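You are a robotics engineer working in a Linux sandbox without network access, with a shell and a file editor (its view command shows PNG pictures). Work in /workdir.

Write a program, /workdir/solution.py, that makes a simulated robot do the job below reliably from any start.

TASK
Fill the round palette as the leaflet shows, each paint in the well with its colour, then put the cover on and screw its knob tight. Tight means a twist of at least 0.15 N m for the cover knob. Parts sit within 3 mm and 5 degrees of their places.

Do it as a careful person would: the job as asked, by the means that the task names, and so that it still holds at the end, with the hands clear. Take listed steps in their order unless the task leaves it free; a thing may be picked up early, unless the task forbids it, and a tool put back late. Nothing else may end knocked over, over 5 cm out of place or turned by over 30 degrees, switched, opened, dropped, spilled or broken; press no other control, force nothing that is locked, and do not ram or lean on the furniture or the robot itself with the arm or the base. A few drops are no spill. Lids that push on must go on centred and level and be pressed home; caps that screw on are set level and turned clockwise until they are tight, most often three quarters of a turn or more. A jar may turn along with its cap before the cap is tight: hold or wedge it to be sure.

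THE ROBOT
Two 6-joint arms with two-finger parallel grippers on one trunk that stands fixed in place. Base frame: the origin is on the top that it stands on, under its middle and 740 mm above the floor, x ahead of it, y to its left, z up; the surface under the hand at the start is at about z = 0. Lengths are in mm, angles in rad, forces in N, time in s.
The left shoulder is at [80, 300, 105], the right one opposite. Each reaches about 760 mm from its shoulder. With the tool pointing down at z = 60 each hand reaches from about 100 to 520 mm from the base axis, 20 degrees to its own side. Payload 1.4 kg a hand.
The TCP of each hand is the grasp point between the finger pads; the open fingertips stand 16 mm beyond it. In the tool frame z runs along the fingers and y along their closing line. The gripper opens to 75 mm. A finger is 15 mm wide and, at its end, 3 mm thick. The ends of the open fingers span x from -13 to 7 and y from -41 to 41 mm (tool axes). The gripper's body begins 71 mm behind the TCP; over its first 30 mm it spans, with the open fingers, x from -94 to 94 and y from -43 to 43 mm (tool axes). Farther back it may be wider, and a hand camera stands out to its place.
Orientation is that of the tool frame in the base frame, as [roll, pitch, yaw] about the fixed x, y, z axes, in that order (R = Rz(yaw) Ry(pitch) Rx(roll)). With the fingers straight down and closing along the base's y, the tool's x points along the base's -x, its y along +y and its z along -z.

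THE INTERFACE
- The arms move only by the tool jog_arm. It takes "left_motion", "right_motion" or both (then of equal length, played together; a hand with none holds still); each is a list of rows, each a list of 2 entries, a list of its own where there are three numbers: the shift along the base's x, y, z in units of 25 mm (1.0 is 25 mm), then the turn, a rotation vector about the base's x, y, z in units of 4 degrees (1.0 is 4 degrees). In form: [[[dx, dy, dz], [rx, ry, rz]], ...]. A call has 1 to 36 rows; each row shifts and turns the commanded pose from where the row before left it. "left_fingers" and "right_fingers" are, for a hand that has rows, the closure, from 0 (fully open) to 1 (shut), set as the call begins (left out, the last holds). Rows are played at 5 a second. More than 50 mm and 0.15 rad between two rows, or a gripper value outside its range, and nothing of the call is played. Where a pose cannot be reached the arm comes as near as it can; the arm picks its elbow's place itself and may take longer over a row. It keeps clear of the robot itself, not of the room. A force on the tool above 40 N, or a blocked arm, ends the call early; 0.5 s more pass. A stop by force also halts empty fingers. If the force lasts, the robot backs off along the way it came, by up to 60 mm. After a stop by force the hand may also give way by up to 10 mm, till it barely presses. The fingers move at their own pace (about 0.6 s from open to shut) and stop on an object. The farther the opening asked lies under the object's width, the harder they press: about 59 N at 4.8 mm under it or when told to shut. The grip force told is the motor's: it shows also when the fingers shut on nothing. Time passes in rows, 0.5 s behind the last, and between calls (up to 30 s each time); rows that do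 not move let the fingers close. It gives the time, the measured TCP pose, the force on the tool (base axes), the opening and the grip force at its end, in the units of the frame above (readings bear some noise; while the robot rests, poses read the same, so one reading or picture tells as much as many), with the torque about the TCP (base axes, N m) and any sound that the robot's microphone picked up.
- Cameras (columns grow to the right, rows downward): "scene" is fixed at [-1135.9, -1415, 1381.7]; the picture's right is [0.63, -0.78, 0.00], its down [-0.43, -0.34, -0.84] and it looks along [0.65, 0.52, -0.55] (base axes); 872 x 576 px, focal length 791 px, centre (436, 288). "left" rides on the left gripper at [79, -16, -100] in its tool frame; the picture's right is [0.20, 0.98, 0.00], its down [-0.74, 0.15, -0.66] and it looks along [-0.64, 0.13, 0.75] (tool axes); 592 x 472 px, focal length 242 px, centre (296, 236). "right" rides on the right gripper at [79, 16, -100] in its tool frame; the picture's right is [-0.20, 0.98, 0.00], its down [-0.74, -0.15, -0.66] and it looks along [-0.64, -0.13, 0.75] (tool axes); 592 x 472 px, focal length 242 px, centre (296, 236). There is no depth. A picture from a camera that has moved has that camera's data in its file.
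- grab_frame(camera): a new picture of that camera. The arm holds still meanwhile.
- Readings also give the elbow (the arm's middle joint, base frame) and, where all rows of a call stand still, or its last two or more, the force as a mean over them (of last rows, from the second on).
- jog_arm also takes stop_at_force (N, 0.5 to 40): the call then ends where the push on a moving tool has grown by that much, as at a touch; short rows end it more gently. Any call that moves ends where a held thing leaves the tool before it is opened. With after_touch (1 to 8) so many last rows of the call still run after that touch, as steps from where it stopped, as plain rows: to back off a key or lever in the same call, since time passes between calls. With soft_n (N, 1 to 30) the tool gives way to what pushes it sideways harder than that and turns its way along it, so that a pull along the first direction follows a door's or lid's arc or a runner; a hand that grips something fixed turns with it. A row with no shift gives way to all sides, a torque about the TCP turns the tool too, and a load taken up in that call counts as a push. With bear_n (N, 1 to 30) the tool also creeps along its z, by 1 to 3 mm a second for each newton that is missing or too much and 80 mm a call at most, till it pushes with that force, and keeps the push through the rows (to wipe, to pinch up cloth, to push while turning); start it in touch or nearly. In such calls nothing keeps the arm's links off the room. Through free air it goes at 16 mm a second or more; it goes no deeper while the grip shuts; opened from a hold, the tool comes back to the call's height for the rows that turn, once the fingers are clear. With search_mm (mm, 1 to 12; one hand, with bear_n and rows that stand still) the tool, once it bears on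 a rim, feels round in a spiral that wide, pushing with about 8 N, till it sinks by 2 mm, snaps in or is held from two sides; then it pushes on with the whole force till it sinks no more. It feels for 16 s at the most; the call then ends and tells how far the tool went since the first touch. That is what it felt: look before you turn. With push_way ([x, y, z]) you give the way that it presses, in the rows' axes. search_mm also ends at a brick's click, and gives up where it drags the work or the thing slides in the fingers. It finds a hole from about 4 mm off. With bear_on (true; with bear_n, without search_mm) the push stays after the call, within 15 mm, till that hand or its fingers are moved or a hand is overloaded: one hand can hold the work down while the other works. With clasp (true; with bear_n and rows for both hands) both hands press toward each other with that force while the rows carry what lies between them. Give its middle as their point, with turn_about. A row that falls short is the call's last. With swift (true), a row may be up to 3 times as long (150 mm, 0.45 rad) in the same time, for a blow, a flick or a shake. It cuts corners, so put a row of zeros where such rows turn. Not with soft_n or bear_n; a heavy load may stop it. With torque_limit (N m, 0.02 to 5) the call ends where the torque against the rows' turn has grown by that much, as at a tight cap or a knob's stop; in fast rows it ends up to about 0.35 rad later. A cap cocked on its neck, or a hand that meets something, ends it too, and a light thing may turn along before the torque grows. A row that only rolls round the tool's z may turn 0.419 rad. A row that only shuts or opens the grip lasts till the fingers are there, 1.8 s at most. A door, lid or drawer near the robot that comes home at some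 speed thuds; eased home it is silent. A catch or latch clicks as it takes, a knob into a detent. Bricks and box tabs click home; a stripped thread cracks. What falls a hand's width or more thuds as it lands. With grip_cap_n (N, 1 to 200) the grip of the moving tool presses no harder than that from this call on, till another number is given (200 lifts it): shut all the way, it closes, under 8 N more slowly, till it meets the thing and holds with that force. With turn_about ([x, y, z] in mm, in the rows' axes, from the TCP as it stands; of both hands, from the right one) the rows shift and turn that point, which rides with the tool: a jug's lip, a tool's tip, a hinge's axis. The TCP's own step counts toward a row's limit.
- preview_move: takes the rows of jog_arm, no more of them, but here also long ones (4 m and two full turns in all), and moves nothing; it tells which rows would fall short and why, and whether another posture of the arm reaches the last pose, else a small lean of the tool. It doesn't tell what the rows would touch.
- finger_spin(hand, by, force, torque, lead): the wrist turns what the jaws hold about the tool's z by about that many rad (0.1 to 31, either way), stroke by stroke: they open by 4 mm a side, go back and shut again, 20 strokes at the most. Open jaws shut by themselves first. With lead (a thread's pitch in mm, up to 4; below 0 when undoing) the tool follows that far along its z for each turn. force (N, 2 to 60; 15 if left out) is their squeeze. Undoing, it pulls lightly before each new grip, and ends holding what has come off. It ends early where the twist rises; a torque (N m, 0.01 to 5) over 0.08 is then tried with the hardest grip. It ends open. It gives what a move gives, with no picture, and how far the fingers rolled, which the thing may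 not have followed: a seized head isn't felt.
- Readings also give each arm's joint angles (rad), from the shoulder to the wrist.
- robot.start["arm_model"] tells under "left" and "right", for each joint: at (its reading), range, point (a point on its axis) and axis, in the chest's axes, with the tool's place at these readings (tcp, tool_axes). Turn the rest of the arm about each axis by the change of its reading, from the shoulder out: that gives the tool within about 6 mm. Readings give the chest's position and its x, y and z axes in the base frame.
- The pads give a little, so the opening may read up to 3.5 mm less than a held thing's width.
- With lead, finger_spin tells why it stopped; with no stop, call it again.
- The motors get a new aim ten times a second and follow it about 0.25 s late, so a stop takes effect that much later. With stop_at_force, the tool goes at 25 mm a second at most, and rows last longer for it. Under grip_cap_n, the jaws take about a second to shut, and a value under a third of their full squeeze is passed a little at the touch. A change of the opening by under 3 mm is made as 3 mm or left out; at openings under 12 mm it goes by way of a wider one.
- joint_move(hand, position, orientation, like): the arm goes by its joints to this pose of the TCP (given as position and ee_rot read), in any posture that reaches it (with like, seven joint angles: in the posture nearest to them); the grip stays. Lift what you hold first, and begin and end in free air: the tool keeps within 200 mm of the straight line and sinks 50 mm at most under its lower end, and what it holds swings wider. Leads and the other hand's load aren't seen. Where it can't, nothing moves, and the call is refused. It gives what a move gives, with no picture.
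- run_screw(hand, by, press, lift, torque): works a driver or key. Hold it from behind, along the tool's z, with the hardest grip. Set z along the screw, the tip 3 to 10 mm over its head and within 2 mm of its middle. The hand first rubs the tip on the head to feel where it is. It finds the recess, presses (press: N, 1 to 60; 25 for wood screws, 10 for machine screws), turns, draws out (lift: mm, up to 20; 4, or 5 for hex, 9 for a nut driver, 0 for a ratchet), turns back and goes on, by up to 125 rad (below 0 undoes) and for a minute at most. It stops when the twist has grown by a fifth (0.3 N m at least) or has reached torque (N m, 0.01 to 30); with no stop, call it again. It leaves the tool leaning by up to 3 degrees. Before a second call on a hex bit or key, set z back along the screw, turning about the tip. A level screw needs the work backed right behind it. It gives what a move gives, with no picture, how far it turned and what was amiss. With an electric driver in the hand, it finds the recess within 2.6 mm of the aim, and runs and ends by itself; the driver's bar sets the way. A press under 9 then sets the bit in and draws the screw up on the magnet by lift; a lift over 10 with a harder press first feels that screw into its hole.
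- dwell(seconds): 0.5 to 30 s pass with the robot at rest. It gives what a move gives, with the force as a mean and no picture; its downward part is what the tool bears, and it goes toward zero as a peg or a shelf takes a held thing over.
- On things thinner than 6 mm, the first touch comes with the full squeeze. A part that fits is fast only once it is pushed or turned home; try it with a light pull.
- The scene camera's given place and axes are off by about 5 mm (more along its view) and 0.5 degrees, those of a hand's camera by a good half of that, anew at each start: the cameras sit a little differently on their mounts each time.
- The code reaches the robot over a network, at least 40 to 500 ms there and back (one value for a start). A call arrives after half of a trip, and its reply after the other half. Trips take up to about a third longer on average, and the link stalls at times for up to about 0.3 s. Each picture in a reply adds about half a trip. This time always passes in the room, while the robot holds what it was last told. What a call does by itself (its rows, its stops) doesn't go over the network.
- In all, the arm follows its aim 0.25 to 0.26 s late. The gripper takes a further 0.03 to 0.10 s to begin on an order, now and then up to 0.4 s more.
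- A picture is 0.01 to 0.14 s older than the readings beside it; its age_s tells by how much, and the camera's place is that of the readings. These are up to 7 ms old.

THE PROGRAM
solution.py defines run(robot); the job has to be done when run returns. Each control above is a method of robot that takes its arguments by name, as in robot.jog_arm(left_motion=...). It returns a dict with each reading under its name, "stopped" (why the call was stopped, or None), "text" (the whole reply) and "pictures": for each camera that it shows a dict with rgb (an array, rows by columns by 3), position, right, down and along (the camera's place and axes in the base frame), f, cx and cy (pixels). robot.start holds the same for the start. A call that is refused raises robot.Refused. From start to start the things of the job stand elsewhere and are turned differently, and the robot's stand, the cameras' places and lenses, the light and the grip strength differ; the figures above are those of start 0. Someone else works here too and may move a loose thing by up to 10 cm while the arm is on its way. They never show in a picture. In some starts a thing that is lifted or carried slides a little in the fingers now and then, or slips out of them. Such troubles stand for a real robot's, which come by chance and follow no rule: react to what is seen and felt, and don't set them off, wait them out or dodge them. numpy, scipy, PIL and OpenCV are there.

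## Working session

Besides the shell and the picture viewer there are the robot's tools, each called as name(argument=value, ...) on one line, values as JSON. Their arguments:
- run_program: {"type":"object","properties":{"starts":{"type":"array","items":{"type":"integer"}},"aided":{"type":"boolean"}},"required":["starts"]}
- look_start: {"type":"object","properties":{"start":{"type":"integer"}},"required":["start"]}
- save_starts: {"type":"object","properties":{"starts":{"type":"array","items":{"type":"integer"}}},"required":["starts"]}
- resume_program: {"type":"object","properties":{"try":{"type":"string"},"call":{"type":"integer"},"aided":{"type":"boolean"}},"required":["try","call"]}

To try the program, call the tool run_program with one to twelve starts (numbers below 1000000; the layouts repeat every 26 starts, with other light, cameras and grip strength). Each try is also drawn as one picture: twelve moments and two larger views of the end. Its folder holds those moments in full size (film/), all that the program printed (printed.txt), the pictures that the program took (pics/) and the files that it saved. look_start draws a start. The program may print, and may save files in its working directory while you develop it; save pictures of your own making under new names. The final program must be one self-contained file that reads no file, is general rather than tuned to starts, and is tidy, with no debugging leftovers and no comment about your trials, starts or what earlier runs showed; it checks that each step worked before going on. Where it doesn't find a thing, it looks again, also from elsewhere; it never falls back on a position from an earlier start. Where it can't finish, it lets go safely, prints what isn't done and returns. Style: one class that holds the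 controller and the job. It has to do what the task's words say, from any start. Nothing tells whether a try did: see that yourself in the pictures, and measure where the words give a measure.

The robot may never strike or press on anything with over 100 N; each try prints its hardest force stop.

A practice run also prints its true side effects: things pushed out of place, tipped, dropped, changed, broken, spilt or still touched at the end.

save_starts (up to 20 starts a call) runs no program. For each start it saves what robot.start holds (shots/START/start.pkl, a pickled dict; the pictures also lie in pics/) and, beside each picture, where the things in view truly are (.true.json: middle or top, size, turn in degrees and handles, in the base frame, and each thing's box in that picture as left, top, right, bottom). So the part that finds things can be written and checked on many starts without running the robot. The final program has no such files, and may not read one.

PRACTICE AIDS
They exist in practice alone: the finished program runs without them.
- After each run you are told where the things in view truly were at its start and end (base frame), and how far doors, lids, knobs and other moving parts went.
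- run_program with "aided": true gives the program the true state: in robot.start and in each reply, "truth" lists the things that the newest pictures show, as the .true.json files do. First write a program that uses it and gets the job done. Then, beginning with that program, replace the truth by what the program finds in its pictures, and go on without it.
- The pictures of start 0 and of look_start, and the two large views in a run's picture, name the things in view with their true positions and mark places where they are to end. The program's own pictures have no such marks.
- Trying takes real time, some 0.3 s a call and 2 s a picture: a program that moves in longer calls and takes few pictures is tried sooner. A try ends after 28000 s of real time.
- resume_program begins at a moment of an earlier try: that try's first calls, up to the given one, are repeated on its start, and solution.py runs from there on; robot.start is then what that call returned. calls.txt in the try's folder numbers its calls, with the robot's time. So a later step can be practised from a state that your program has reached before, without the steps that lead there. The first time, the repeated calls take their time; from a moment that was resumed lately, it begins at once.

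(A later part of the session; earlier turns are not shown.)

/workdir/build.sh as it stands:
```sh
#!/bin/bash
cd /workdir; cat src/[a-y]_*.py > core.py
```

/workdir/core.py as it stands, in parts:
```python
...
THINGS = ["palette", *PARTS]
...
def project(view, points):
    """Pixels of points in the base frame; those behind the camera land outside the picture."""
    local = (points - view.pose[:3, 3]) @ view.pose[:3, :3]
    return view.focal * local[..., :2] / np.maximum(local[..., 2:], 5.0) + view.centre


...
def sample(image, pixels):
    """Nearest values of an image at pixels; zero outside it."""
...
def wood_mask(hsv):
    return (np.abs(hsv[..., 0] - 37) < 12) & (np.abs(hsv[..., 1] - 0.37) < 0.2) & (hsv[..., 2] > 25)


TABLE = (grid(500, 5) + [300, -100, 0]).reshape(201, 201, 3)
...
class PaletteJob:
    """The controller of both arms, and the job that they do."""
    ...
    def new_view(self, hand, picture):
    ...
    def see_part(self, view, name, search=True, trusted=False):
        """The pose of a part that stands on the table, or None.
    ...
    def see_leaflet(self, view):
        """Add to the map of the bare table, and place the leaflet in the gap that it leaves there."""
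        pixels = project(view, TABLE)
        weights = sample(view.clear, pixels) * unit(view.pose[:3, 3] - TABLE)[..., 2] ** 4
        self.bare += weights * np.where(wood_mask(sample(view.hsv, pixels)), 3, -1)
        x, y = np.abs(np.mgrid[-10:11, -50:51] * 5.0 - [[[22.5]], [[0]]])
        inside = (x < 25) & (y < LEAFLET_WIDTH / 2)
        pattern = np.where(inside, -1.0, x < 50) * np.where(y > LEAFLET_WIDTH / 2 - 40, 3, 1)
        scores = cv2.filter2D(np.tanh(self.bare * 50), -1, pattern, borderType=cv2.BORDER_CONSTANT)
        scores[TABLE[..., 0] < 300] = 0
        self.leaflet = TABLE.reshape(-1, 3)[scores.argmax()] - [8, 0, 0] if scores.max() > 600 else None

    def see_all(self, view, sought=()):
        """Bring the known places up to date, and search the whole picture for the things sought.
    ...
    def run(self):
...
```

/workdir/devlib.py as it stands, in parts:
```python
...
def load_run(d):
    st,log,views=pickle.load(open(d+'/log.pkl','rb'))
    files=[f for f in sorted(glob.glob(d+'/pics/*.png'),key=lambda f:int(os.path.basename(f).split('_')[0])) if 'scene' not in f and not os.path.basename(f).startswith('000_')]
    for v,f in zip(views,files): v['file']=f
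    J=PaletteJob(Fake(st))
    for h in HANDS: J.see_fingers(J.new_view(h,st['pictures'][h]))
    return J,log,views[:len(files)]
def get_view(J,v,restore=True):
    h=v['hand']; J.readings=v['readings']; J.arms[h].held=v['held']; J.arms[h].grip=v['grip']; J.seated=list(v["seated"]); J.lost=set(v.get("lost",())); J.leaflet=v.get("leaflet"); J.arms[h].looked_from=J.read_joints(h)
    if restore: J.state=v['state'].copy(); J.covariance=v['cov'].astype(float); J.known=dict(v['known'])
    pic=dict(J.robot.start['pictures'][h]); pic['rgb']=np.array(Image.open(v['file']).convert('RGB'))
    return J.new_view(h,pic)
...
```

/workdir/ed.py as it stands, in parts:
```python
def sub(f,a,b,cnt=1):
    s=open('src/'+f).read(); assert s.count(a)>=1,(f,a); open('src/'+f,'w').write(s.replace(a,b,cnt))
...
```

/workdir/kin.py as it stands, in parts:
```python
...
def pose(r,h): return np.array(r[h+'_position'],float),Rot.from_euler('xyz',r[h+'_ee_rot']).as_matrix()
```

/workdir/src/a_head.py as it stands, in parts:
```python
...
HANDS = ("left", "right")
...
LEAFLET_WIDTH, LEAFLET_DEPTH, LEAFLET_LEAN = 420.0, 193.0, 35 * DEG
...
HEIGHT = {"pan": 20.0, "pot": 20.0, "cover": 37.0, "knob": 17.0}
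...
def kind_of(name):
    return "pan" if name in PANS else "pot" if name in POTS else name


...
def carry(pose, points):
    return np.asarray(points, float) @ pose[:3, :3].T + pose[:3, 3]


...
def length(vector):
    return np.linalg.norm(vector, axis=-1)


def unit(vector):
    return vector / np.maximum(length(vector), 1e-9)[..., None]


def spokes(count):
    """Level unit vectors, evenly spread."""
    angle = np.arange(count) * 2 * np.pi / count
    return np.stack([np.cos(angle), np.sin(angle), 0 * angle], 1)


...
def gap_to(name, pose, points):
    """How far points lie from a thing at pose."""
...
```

View /workdir/tmp/a.png

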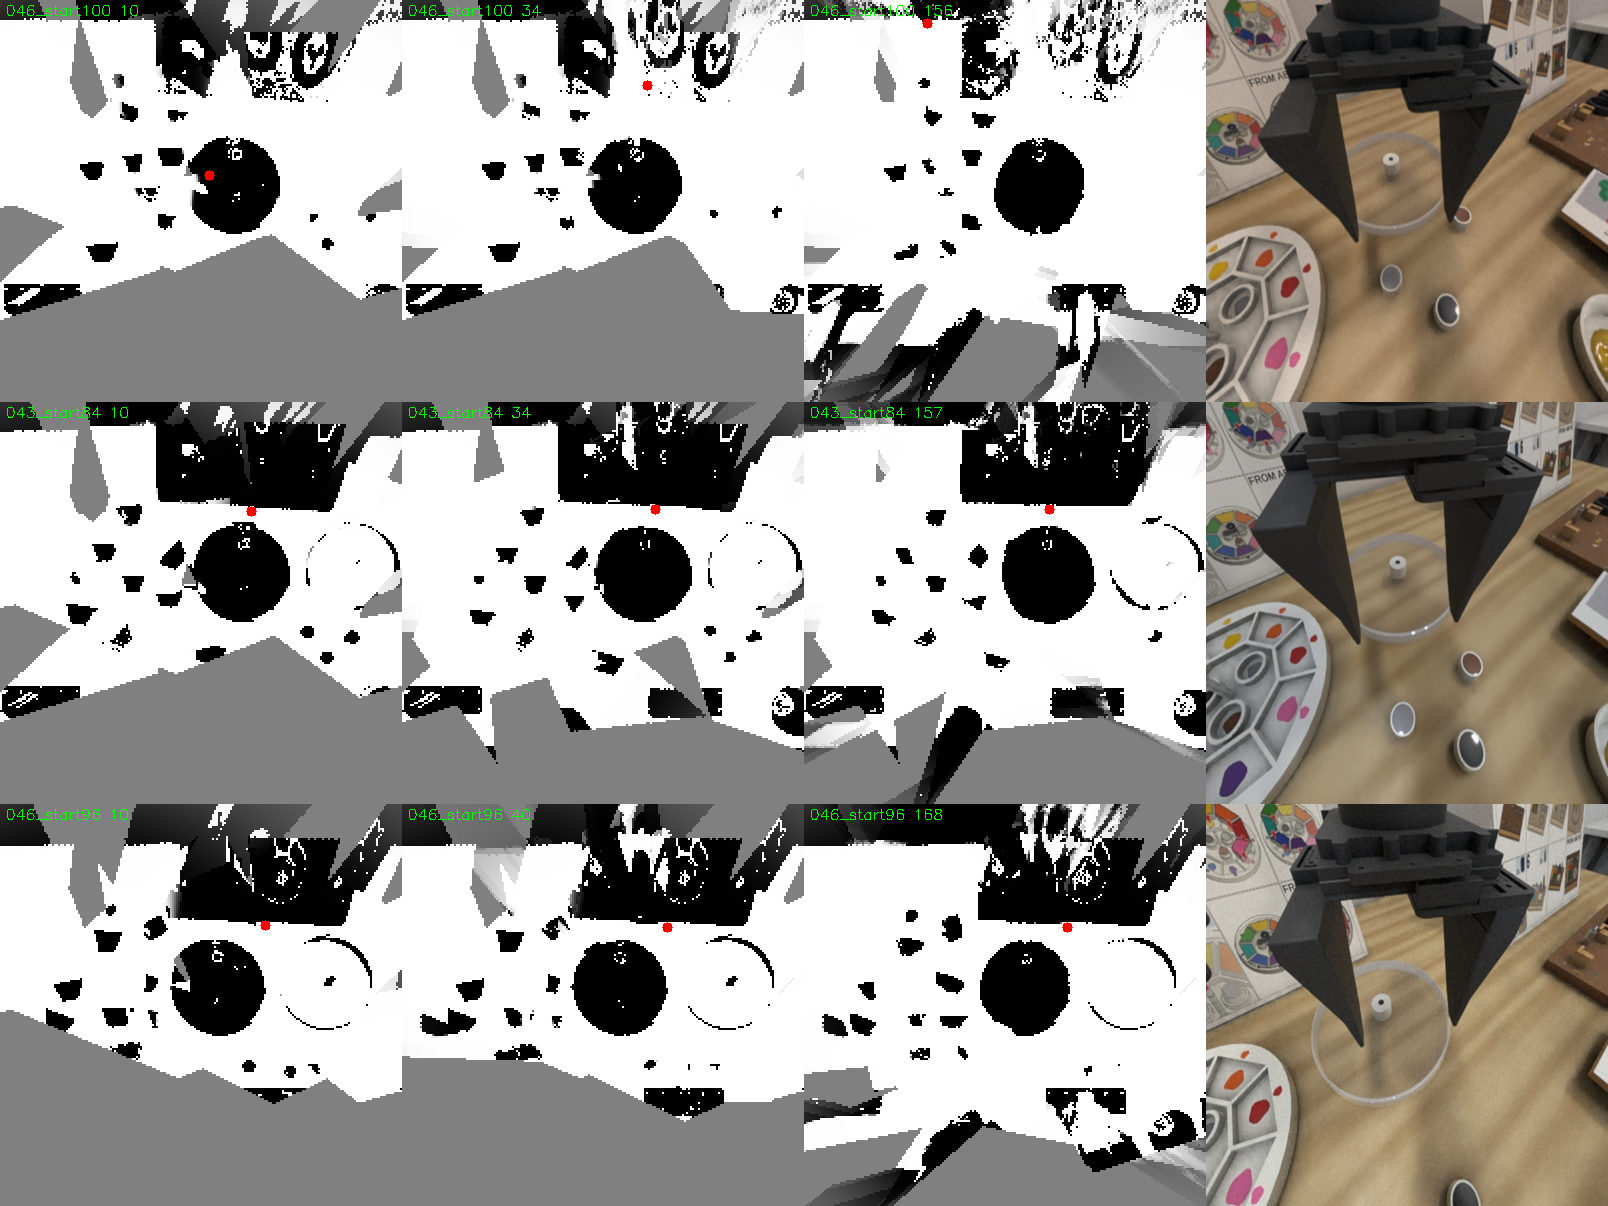

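```bash
cd /workdir && grep -n 'wood_mask' src/*.py; cat > dev86.py <<'E'
from devlib import *
import sys
for d in sorted(glob.glob('runs/04[236]_*')):
    J,log,views=load_run(d)
    st=J.robot.start
    L=[t for t in st['truth'] if t['name']=='palette leaflet'] or [t for n,name,kw,r in log for t in (r.get('truth') or []) if t['name']=='palette leaflet']
    c=np.array(L[0]['centre'][:2]+[0])
    leaf=(np.abs(TABLE[...,0]-(c[0]-55))<25)&(np.abs(TABLE[...,1]-c[1])<190)
    front=(np.abs(TABLE[...,0]-(c[0]-130))<25)&(np.abs(TABLE[...,1]-c[1])<250)
    out=[]
    for v in views[:40:3]:
        view=get_view(J,v); px=project(view,TABLE); hsv=sample(view.hsv,px); ok=sample(view.clear,px)>0
        w=wood_mask(view.hsv)&(view.clear>0)
        ws=np.median(view.hsv[...,1][w])
        if (leaf&ok).sum()>200 and (front&ok&wood_mask(hsv)).sum()>50:
            out.append([ws,*np.percentile(hsv[...,1][leaf&ok],[50,75]),*np.percentile(hsv[...,1][front&ok&wood_mask(hsv)],[10,50])])
    out=np.array(out)
    print(d[5:],len(out),'wood',np.median(out[:,0]).round(2),'paper',np.median(out[:,1:3],0),'front',np.median(out[:,3:],0),'ratios paper75 max %.2f front10 min %.2f'%((out[:,2]/out[:,0]).max(),(out[:,3]/out[:,0]).min()))
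E
python3 dev86.py
```

```text
src/a_head.py:378:def wood_mask(hsv):
src/c_see.py:261:        wood = wood_mask(hsv) & shown
src/c_see.py:315:        return wood_mask(hsv).sum() > 0.35 * len(hsv) + 2
src/c_see.py:390:        self.bare += weights * np.where(wood_mask(sample(view.hsv, pixels)), 3, -1)
042_start64 5 wood 0.32 paper [0.04 0.05] front [0.29 0.32] ratios paper75 max 0.20 front10 min 0.91
042_start68 4 wood 0.38 paper [0.11 0.12] front [0.37 0.39] ratios paper75 max 0.39 front10 min 0.96
042_start70 3 wood 0.34 paper [0.08 0.09] front [0.33 0.36] ratios paper75 max 0.27 front10 min 0.75
042_start73 6 wood 0.34 paper [0.06 0.08] front [0.32 0.35] ratios paper75 max 0.26 front10 min 0.89
042_start74 5 wood 0.35 paper [0.09 0.1 ] front [0.34 0.36] ratios paper75 max 0.30 front10 min 0.90
042_start75 7 wood 0.35 paper [0.08 0.09] front [0.27 0.36] ratios paper75 max 0.27 front10 min 0.60
042_start76 4 wood 0.35 paper [0.08 0.09] front [0.3  0.37] ratios paper75 max 0.29 front10 min 0.70
042_start77 5 wood 0.34 paper [0.08 0.09] front [0.32 0.37] ratios paper75 max 0.28 front10 min 0.77
042_start78 8 wood 0.36 paper [0.11 0.12] front [0.36 0.39] ratios paper75 max 0.35 front10 min 0.84
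042_start79 6 wood 0.39 paper [0.14 0.14] front [0.35 0.4 ] ratios paper75 max 0.37 front10 min 0.47
042_start80 4 wood 0.36 paper [0.09 0.11] front [0.34 0.38] ratios paper75 max 0.34 front10 min 0.91
042_start81 5 wood 0.36 paper [0.09 0.1 ] front [0.34 0.38] ratios paper75 max 0.28 front10 min 0.71
043_start82 6 wood 0.38 paper [0.11 0.13] front [0.27 0.4 ] ratios paper75 max 0.37 front10 min 0.53
043_start83 4 wood 0.39 paper [0.12 0.14] front [0.37 0.41] ratios paper75 max 0.44 front10 min 0.88
043_start84 4 wood 0.33 paper [0.05 0.06] front [0.31 0.35] ratios paper75 max 0.21 front10 min 0.92
043_start85 7 wood 0.36 paper [0.07 0.08] front [0.33 0.37] ratios paper75 max 0.27 front10 min 0.59
043_start87 4 wood 0.35 paper [0.08 0.09] front [0.34 0.37] ratios paper75 max 0.28 front10 min 0.87
043_start88 4 wood 0.37 paper [0.1 0.1] front [0.36 0.38] ratios paper75 max 0.33 front10 min 0.92
043_start89 5 wood 0.36 paper [0.11 0.11] front [0.35 0.38] ratios paper75 max 0.34 front10 min 0.85
043_start90 4 wood 0.38 paper [0.11 0.13] front [0.28 0.39] ratios paper75 max 0.37 front10 min 0.59
043_start91 5 wood 0.39 paper [0.13 0.14] front [0.38 0.41] ratios paper75 max 0.38 front10 min 0.81
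043_start92 4 wood 0.36 paper [0.11 0.12] front [0.36 0.38] ratios paper75 max 0.34 front10 min 0.94
043_start93 6 wood 0.35 paper [0.08 0.09] front [0.33 0.37] ratios paper75 max 0.32 front10 min 0.79
043_start94 5 wood 0.38 paper [0.12 0.12] front [0.38 0.4 ] ratios paper75 max 0.40 front10 min 0.95
046_start100 5 wood 0.4 paper [0.18 0.19] front [0.37 0.42] ratios paper75 max 0.47 front10 min 0.57
046_start101 7 wood 0.36 paper [0.1  0.12] front [0.26 0.37] ratios paper75 max 0.33 front10 min 0.56
046_start102 3 wood 0.36 paper [0.11 0.12] front [0.36 0.39] ratios paper75 max 0.33 front10 min 0.76
046_start103 5 wood 0.33 paper [0.05 0.07] front [0.31 0.35] ratios paper75 max 0.21 front10 min 0.83
046_start104 6 wood 0.37 paper [0.11 0.12] front [0.36 0.39] ratios paper75 max 0.36 front10 min 0.89
046_start105 6 wood 0.34 paper [0.06 0.07] front [0.33 0.36] ratios paper75 max 0.21 front10 min 0.79
046_start106 6 wood 0.36 paper [0.1  0.11] front [0.34 0.38] ratios paper75 max 0.33 front10 min 0.60
046_start95 7 wood 0.31 paper [0.03 0.04] front [0.3  0.33] ratios paper75 max 0.13 front10 min 0.64
046_start96 3 wood 0.36 paper [0.11 0.12] front [0.26 0.38] ratios paper75 max 0.34 front10 min 0.69
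046_start97 5 wood 0.36 paper [0.07 0.09] front [0.33 0.37] ratios paper75 max 0.30 front10 min 0.70
046_start98 5 wood 0.36 paper [0.1  0.11] front [0.35 0.38] ratios paper75 max 0.32 front10 min 0.93
046_start99 6 wood 0.37 paper [0.11 0.12] front [0.37 0.39] ratios paper75 max 0.37 front10 min 0.92
```

```bash
cd /workdir && sed -n 18,45p src/a_head.py; sed -n 368,382p src/a_head.py; cat > dev87.py <<'E'
from devlib import *
import sys
rec=[]
class R(PaletteJob):
    def looks_like(s,view,name,pose):
        kind=kind_of(name)
        def colours(points,image=view.hsv):
            px=project(view,carry(pose,points+[0,0,HEIGHT[kind]])); return sample(image,px[sample(view.clear,px)>0])
        ok=super().looks_like(view,name,pose)
        if name in s.known and length((pose-s.known[name])[:2,3])<8:
            inside=colours(np.concatenate([r*spokes(16) for r in (6.5,8,9.5)]))
            if len(inside)>=10:
                h,sa,va=np.median(inside,0); rgb=np.median(colours(np.concatenate([r*spokes(16) for r in (6.5,8,9.5)]),view.rgb),0)+1
                rec.append((name,ok,h,sa,va,1-rgb[2]/rgb[0]))
        return ok
for d in sys.argv[1:]:
    J,log,views=load_run('runs/'+d); J.__class__=R; rec.clear()
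    for v in views:
        view=get_view(J,v)
        for n in ('black','grey','brown','cover','knob'):
            if n in J.known and n not in J.seated and v['held']!=n and n not in J.lost: J.see_part(view,n,False)
    s=d[5:]
    for n,col in (('black',5),('grey',5),('brown',5),('cover',3),('knob',3)):
        a=np.array([[r[1],r[col]] for r in rec if r[0]==n],float)
        s+=' | %s %d/%d %.2f[%.2f %.2f]'%(n,a[:,0].sum(),len(a),np.median(a[:,1]),a[:,1].min(),a[:,1].max()) if len(a) else ' | %s -'%n
    print(s,flush=True)
E
(python3 dev87.py 046_start100 042_start79 043_start83 043_start91 042_start68 > tmp/o1.txt &  python3 dev87.py 046_start95 042_start64 043_start84 046_start103 043_start94 > tmp/o2.txt; wait); cat tmp/o1.txt tmp/o2.txt
```

```text
HANDS = ("left", "right")

# The parts, in the leaflet's order, with the bearing of their seats on the palette.
POTS = {"black": 60, "grey": 300, "brown": 180}
PANS = {"pink": 225, "red": 270, "orange": 315, "yellow": 0,
        "green": 45, "teal": 90, "blue": 135, "purple": 180}
PARTS = [*POTS, *PANS, "cover", "knob"]
THINGS = ["palette", *PARTS]

# Paints in a white-balanced picture: hue, its tolerance, least saturation, colour against white.
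PAINTS = {"pink": (330, 15, 0.22, (1.0, 0.54, 0.77)), "red": (0, 9, 0.35, (0.76, 0.24, 0.24)),
          "orange": (18, 8, 0.5, (0.94, 0.44, 0.22)), "yellow": (47, 8, 0.56, (0.95, 0.78, 0.17)),
          "green": (110, 28, 0.25, (0.31, 0.62, 0.25)), "teal": (183, 20, 0.28, (0.2, 0.67, 0.69)),
          "blue": (227, 19, 0.3, (0.25, 0.36, 0.74)), "purple": (272, 22, 0.25, (0.4, 0.24, 0.58))}

# Mixes of red, green and blue in which dark things, white things and the clear cover stand out from wood.
MIXES = {"dark": (2 / 3, 2 / 3, 2 / 3), "white": (0, 0.5, 0.5), "cover": (-0.5, 0, 1.5)}

# The palette.
PALETTE_RADIUS, RIM_Z, FLOOR_Z, POST_Z = 113.0, 20.8, 12.0, 70.0
WELL_RADIUS, RING_RADIUS, DAB_RADII = 74.0, 28.54, (75.2, 100.65)

# The leaflet stands against the back wall and leans back from its front edge.
LEAFLET_WIDTH, LEAFLET_DEPTH, LEAFLET_LEAN = 420.0, 193.0, 35 * DEG

# Each kind of thing: height, width between the fingers, where it is gripped, radius of its footprint.
HEIGHT = {"pan": 20.0, "pot": 20.0, "cover": 37.0, "knob": 17.0}
WIDTH = {"pan": 38.8, "pot": 27.0, "cover": 30.0, "knob": 32.0, "palette": 8.0}
    values[~inside] = 0
    return values


def paint_mask(hsv, colour):
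    hue, tolerance, saturation, _ = PAINTS[colour]
    off = np.abs((hsv[..., 0] - hue + 180) % 360 - 180)
    return (off < tolerance) & (hsv[..., 1] > saturation) & (hsv[..., 2] > 25)


def wood_mask(hsv):
    return (np.abs(hsv[..., 0] - 37) < 12) & (np.abs(hsv[..., 1] - 0.37) < 0.2) & (hsv[..., 2] > 25)


TABLE = (grid(500, 5) + [300, -100, 0]).reshape(201, 201, 3)
tart100 | black 3/3 -0.16[-0.23 -0.15] | grey 9/9 0.06[-0.03 0.08] | brown 9/9 0.42[0.39 0.70] | cover 11/11 0.12[0.08 0.14] | knob 17/17 0.05[0.01 0.11]
tart79 | black 5/5 -0.04[-0.11 0.03] | grey 3/3 -0.04[-0.08 -0.02] | brown 8/8 0.42[0.36 0.79] | cover 11/11 0.07[0.05 0.08] | knob 37/37 0.04[0.01 0.08]
tart83 | black 4/5 -0.05[-0.10 0.01] | grey 6/6 -0.00[-0.02 0.02] | brown 11/11 0.43[0.31 0.79] | cover 20/21 0.08[0.02 0.10] | knob 18/18 0.03[0.01 0.07]
tart91 | black 4/4 -0.06[-0.11 0.00] | grey 6/6 0.00[-0.02 0.04] | brown 11/11 0.43[0.30 0.82] | cover 13/13 0.07[0.04 0.08] | knob 34/34 0.03[0.01 0.06]
tart68 | black 7/7 0.01[-0.17 0.05] | grey 5/7 -0.00[-0.03 0.02] | brown 14/14 0.40[0.28 0.77] | cover 13/13 0.04[0.04 0.06] | knob 38/38 0.06[0.04 0.10]
tart95 | black 3/3 -0.06[-0.08 0.07] | grey 11/11 -0.06[-0.14 -0.02] | brown 8/8 0.35[0.20 0.80] | cover 13/13 0.04[0.02 0.06] | knob 48/48 0.06[0.02 0.13]
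tart64 | black 3/3 -0.14[-0.15 -0.05] | grey 7/7 -0.10[-0.12 -0.04] | brown 13/13 0.36[0.30 0.78] | cover 13/13 0.04[0.02 0.05] | knob 22/22 0.05[0.02 0.09]
tart84 | black 3/3 0.00[-0.08 0.03] | grey 7/7 -0.08[-0.09 -0.00] | brown 10/10 0.39[0.31 0.79] | cover 9/11 0.01[0.01 0.05] | knob 32/32 0.06[0.02 0.12]
tart103 | black 3/3 -0.05[-0.06 0.16] | grey 8/8 -0.10[-0.12 -0.06] | brown 8/8 0.38[0.28 0.84] | cover 14/14 0.02[0.01 0.02] | knob 20/20 0.05[0.02 0.09]
tart94 | black 8/8 -0.02[-0.06 0.04] | grey 4/4 -0.01[-0.04 0.01] | brown 9/9 0.43[0.28 0.79] | cover 13/13 0.04[0.03 0.07] | knob 36/36 0.05[0.04 0.15]
```

```bash
cd /workdir && grep -n -A14 '^def gap_to' src/a_head.py; cat > dev88.py <<'E'
from devlib import *
import sys
def est(bare):
    x, y = np.abs(np.mgrid[-10:11, -50:51] * 5.0 - [[[22.5]], [[0]]])
    inside = (x < 25) & (y < LEAFLET_WIDTH / 2)
    pattern = np.where(inside, -1.0, x < 50) * np.where(y > LEAFLET_WIDTH / 2 - 40, 3, 1)
    scores = cv2.filter2D(np.tanh(bare * 50), -1, pattern, borderType=cv2.BORDER_CONSTANT)
    scores[TABLE[..., 0] < 300] = 0
    return TABLE.reshape(-1, 3)[scores.argmax()] - [8, 0, 0], scores.max()
for d in sorted(glob.glob('runs/04[236]_*'))[int(sys.argv[1])::2]:
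    J,log,views=load_run(d); st=J.robot.start
    L=[t for t in st['truth'] if t['name']=='palette leaflet'] or [t for n,name,kw,r in log for t in (r.get('truth') or []) if t['name']=='palette leaflet']
    c=np.array(L[0]['centre'][:2]+[0])-[96,0,0]
    maps=np.zeros((3,201,201)); E=[]; thru=[]
    vs=[J.new_view(h,st['pictures'][h]) for h in HANDS]
    for i in range(-2,60):
        view=vs[i] if i<0 else get_view(J,views[i])
        known=views[max(i+1,0)]['known']
        pixels = project(view, TABLE); hsv=sample(view.hsv,pixels)
        weights = sample(view.clear, pixels) * unit(view.pose[:3, 3] - TABLE)[..., 2] ** 4
        w=wood_mask(hsv); under=np.any([gap_to(*t,TABLE)<5 for t in known.items()],0)
        if 'cover' in known:
            m=(length(TABLE-known['cover'][:3,3])<45)&(length(TABLE-known['cover'][:3,3])>25)&(weights>0.05)
            if m.sum()>50: thru.append(np.median(hsv[m][:,1]))
        for k,m in enumerate([w,w&(hsv[...,1]>0.24)|under,w&(hsv[...,1]>0.22)|under]): maps[k]+=weights*np.where(m,3,-1)
        if i>=3 and i%3==0: E.append([np.r_[(e-c)[:2],s] for e,s in map(est,maps)])
    E=np.array(E)
    print(d[5:],'thru %.2f'%np.median(thru),' | '.join('dx %4.0f..%4.0f |dy| %3.0f s %4.0f'%(E[:,k,0].min(),E[:,k,0].max(),np.abs(E[:,k,1]).max(),E[:,k,2].min()) for k in range(3)),flush=True)
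E
(python3 dev88.py 0 > tmp/o1.txt &  python3 dev88.py 1 > tmp/o2.txt; wait); cat tmp/o1.txt tmp/o2.txt
```

```text
339:def gap_to(name, pose, points):
340-    """How far points lie from a thing at pose."""
341-    local = carry(inverse(pose), points)
342-    if name in PANS:
343-        outside = (local @ PAN_SIDES[:, 2].T - (PAN_SIDES[:, 0] * PAN_SIDES[:, 2]).sum(1)).max(-1)
344-        layers = [(outside, HEIGHT["pan"])]
345-    else:
346-        layers = [(length(local[..., :2]) - radius, top) for radius, top in DISCS[kind_of(name)]]
347-    return np.min([np.hypot(outside.clip(0), (local[..., 2] - top).clip(0)) for outside, top in layers], 0)
348-
349-
350-def project(view, points):
351-    """Pixels of points in the base frame; those behind the camera land outside the picture."""
352-    local = (points - view.pose[:3, 3]) @ view.pose[:3, :3]
353-    return view.focal * local[..., :2] / np.maximum(local[..., 2:], 5.0) + view.centre
042_start64 thru 0.27 dx    0..  10 |dy|   5 s 1874 | dx    0..   5 |dy|   5 s 1852 | dx    0..   5 |dy|   5 s 1866
042_start70 thru 0.31 dx    0..   0 |dy|  13 s 1810 | dx    0..   0 |dy|  18 s 1772 | dx    0..   0 |dy|  18 s 1774
042_start74 thru 0.31 dx    0..   5 |dy|  20 s 1782 | dx    0..   0 |dy|  15 s 1736 | dx    0..   0 |dy|  15 s 1758
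042_start76 thru 0.31 dx    1..   1 |dy|   3 s 1713 | dx   -4..  -4 |dy|   8 s 1643 | dx   -4..   1 |dy|   8 s 1631
042_start78 thru 0.33 dx   -1..   4 |dy|  21 s 1752 | dx   -6..  -1 |dy|  21 s 1773 | dx   -6..  -1 |dy|  21 s 1767
042_start80 thru 0.31 dx   -1..  -1 |dy|  13 s 1880 | dx   -6..  -1 |dy|   8 s 1810 | dx   -1..  -1 |dy|  13 s 1846
043_start82 thru 0.33 dx    2..   7 |dy|   4 s 1985 | dx   -3..   7 |dy|   4 s 1898 | dx    2..   7 |dy|   4 s 1918
043_start84 thru 0.29 dx  -10..  -5 |dy|  30 s 1658 | dx  -10..  -5 |dy|  30 s 1648 | dx  -10..  -5 |dy|  30 s 1640
043_start87 thru 0.32 dx   -2..   3 |dy|   5 s 1837 | dx   -2..   3 |dy|   5 s 1813 | dx   -2..   3 |dy|   5 s 1821
043_start89 thru 0.33 dx    0..   0 |dy|   5 s 1497 | dx  -10..   0 |dy|   5 s 1468 | dx  -10..   0 |dy|   5 s 1462
043_start91 thru 0.34 dx    2..   7 |dy|   3 s 1793 | dx    2..   7 |dy|   7 s 1682 | dx    2..   7 |dy|   7 s 1715
043_start93 thru 0.32 dx    1..   1 |dy|   5 s 2085 | dx   -4..   1 |dy|   0 s 2003 | dx   -4..   1 |dy|   0 s 2043
046_start100 thru 0.37 dx -185.. 205 |dy| 295 s 1021 | dx    0..   5 |dy|  20 s 1835 | dx    0..   5 |dy|  15 s 1865
046_start102 thru 0.33 dx    1..   1 |dy|   3 s 1727 | dx   -4..  -4 |dy|   3 s 1701 | dx   -4..   1 |dy|   3 s 1703
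046_start104 thru 0.33 dx   -1..   4 |dy|  11 s 1836 | dx   -1..  -1 |dy|   6 s 1880 | dx   -1..  -1 |dy|   6 s 1876
046_start106 thru 0.31 dx   -1..  -1 |dy|   8 s 1745 | dx   -6..  -1 |dy|  13 s 1676 | dx   -6..  -1 |dy|  13 s 1675
046_start96 thru 0.31 dx    0..   5 |dy|  18 s 1789 | dx    0..   0 |dy|  18 s 1780 | dx    0..   0 |dy|  18 s 1789
046_start98 thru 0.31 dx   -1..  -1 |dy|   3 s 1959 | dx   -6..  -1 |dy|   8 s 1947 | dx   -1..  -1 |dy|   8 s 1958
042_start68 thru 0.32 dx   -6..  -1 |dy| 105 s 1336 | dx   -6..  -6 |dy| 105 s 1382 | dx   -6..  -6 |dy| 105 s 1398
042_start73 thru 0.29 dx    5..   5 |dy|   4 s 1918 | dx    5..   5 |dy|   4 s 1892 | dx    5..   5 |dy|   4 s 1905
042_start75 thru 0.31 dx    0..   5 |dy|   4 s 1785 | dx    0..   5 |dy|   9 s 1786 | dx    0..   5 |dy|   9 s 1786
042_start77 thru 0.31 dx   -1..   4 |dy|  11 s 1634 | dx   -1..   4 |dy|  11 s 1591 | dx   -1..   4 |dy|  11 s 1603
042_start79 thru 0.33 dx   -1..  -1 |dy|   4 s 2154 | dx   -1..  -1 |dy|   4 s 2091 | dx   -1..  -1 |dy|   4 s 2108
042_start81 thru 0.31 dx   -6..  -1 |dy|   5 s 1658 | dx   -6..  -1 |dy|  15 s 1639 | dx   -6..  -1 |dy|  15 s 1636
043_start83 thru 0.35 dx   -3..   2 |dy|   4 s 2013 | dx   -3..  -3 |dy|   4 s 2051 | dx   -3..  -3 |dy|   4 s 2060
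043_start85 thru 0.31 dx   -5..   0 |dy|  16 s 1727 | dx   -5..   0 |dy|  16 s 1580 | dx   -5..   0 |dy|  16 s 1609
043_start88 thru 0.32 dx   -4..   1 |dy|   5 s 2101 | dx   -4..  -4 |dy|   5 s 2131 | dx   -4..  -4 |dy|   5 s 2115
043_start90 thru 0.33 dx    0..  10 |dy|   5 s 2045 | dx    0..  10 |dy|   5 s 1890 | dx    0..  10 |dy|   5 s 1942
043_start92 thru 0.32 dx   -3..   2 |dy|  17 s 1781 | dx   -3..  -3 |dy|  12 s 1766 | dx   -3..  -3 |dy|  12 s 1770
043_start94 thru 0.32 dx   -6..   4 |dy|  10 s 1251 | dx   -6..   4 |dy|  10 s 1346 | dx   -6..   4 |dy|  10 s 1344
046_start101 thru 0.32 dx    0..   5 |dy|  11 s 1872 | dx    0..   5 |dy|   4 s 1835 | dx    0..   5 |dy|   4 s 1848
046_start103 thru 0.29 dx   -1..   4 |dy|   6 s 1747 | dx   -6..   4 |dy|   6 s 1676 | dx   -6..   4 |dy|   6 s 1698
046_start105 thru 0.29 dx   -1..  -1 |dy|   9 s 2119 | dx   -6..  -1 |dy|   4 s 2056 | dx   -6..  -1 |dy|   4 s 2071
046_start95 thru 0.28 dx   -4..  -4 |dy|   1 s 1985 | dx   -9..  -4 |dy|   6 s 2006 | dx   -9..  -4 |dy|   4 s 2018
046_start97 thru 0.31 dx   -1..  -1 |dy|   5 s 1857 | dx   -1..  -1 |dy|   5 s 1840 | dx   -1..  -1 |dy|   5 s 1849
046_start99 thru 0.32 dx    5..   5 |dy|   1 s 2084 | dx    5..   5 |dy|   4 s 2064 | dx    5..   5 |dy|   1 s 2078
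```

```bash
cd /workdir && cp core.py tmp/core_old.py && cat > e13.py <<'E'
from ed import *
sub('a_head.py',"(np.abs(hsv[..., 1] - 0.37) < 0.2) & (hsv[..., 2] > 25)","(np.abs(hsv[..., 1] - 0.395) < 0.175) & (hsv[..., 2] > 25)")
sub('c_see.py',"""        self.bare += weights * np.where(wood_mask(sample(view.hsv, pixels)), 3, -1)
""","""        bare = [wood_mask(sample(view.hsv, pixels)), *(gap_to(*thing, TABLE) < 5 for thing in self.known.items())]
        self.bare += weights * np.where(np.any(bare, 0), 3, -1)
""")
sub('c_see.py','''"""Add to the map of the bare table, and place the leaflet in the gap that it leaves there."""''','''"""Add to the map of the table and what lies on it, and place the leaflet in the gap that is left."""''')
E
python3 e13.py && ./build.sh && awk 'length>116' core.py; cat > dev89.py <<'E'
import sys,time
from devlib import *
import core
new=core.wood_mask
old=lambda hsv:(np.abs(hsv[..., 0] - 37) < 12) & (np.abs(hsv[..., 1] - 0.37) < 0.2) & (hsv[..., 2] > 25)
for d in sorted(glob.glob('runs/04[236]_*'))[int(sys.argv[1])::2]:
    out=[]
    for m in (old,new):
        core.wood_mask=m
        J,log,views=load_run(d); st=J.robot.start; seen=[]
        for i in range(-2,5):
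            view=J.new_view(HANDS[i],st['pictures'][HANDS[i]]) if i<0 else get_view(J,views[i])
            J.known={}; J.see_all(view,THINGS); seen.append(set(J.known))
        out.append(seen)
    print(d[5:],sum(map(len,out[0])),sum(map(len,out[1])),[(i,a-b,b-a) for i,(a,b) in enumerate(zip(*out)) if a!=b],flush=True)
E
(timeout 550 python3 dev89.py 0 > tmp/o1.txt &  timeout 550 python3 dev89.py 1 > tmp/o2.txt; wait); cat tmp/o1.txt tmp/o2.txt
```

```text
042_start64 29 29 []
042_start70 27 27 []
042_start74 32 32 []
042_start76 34 34 []
042_start78 22 22 []
042_start80 29 29 []
043_start82 36 36 []
043_start84 31 31 []
043_start87 29 29 []
043_start89 31 31 []
043_start91 36 36 []
043_start93 24 24 []
046_start100 31 31 []
046_start102 35 35 []
046_start104 31 31 []
046_start106 31 31 []
046_start96 28 28 []
046_start98 30 30 []
042_start68 20 20 []
042_start73 29 29 []
042_start75 29 29 []
042_start77 31 31 []
042_start79 31 31 []
042_start81 34 34 []
043_start83 20 20 []
043_start85 33 33 []
043_start88 32 32 []
043_start90 29 29 []
043_start92 31 31 []
043_start94 20 20 []
046_start101 28 28 []
046_start103 32 32 []
046_start105 31 31 []
046_start95 29 29 []
046_start97 30 30 []
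046_start99 31 31 []
```

```bash
cd /workdir && cat > final.sh <<'E'
#!/bin/bash
cd /workdir; ./build.sh; { cat core.py; printf '\n\ndef run(robot):\n    PaletteJob(robot).run()\n'; } > solution.py; python3 -c "import solution"
E
chmod +x final.sh; ./final.sh; tail -22 solution.py; head -17 solution.py; grep -n 'truth\|open(\|pickle\|import ' solution.py
```

```text
                    self.lower_onto(hand, spot)
                self.draw_up(hand)
                self.travel(hand, self.lookout(hand, *REST))
            except (Failure, self.robot.Refused) as failure:
                print(f"The {hand} hand can't draw back: {failure}.")

    def run(self):
        undone = list(PARTS)
        try:
            self.begin()
            while undone:
                self.do(undone[0])
                undone.pop(0)
        except Exception as failure:    # whatever went wrong, the hands still have to let go
            print(f"Not done: {', '.join(map(title_of, undone))} ({failure}).")
        else:
            print("The palette is filled, its cover is on and the knob is tight.")
        self.leave()


def run(robot):
    PaletteJob(robot).run()
"""Fill the colour-wheel palette, put its cover on and screw the knob tight.

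Every part is found by fitting its outline to the pictures of the hand cameras.  A Kalman filter
over these fits calibrates both arms while they work.  The right hand does all the fitting and
aligns each part with its seat in one and the same picture; parts beyond its reach, or lying the
wrong way round for its wrist, are first set down on a free spot.  Lengths are in mm.
"""
import contextlib
import itertools
import re
from types import SimpleNamespace

import cv2
import numpy as np
from scipy.spatial.transform import Rotation

DEG = np.pi / 180
8:import contextlib
9:import itertools
10:import re
11:from types import SimpleNamespace
13:import cv2
14:import numpy as np
15:from scipy.spatial.transform import Rotation
```

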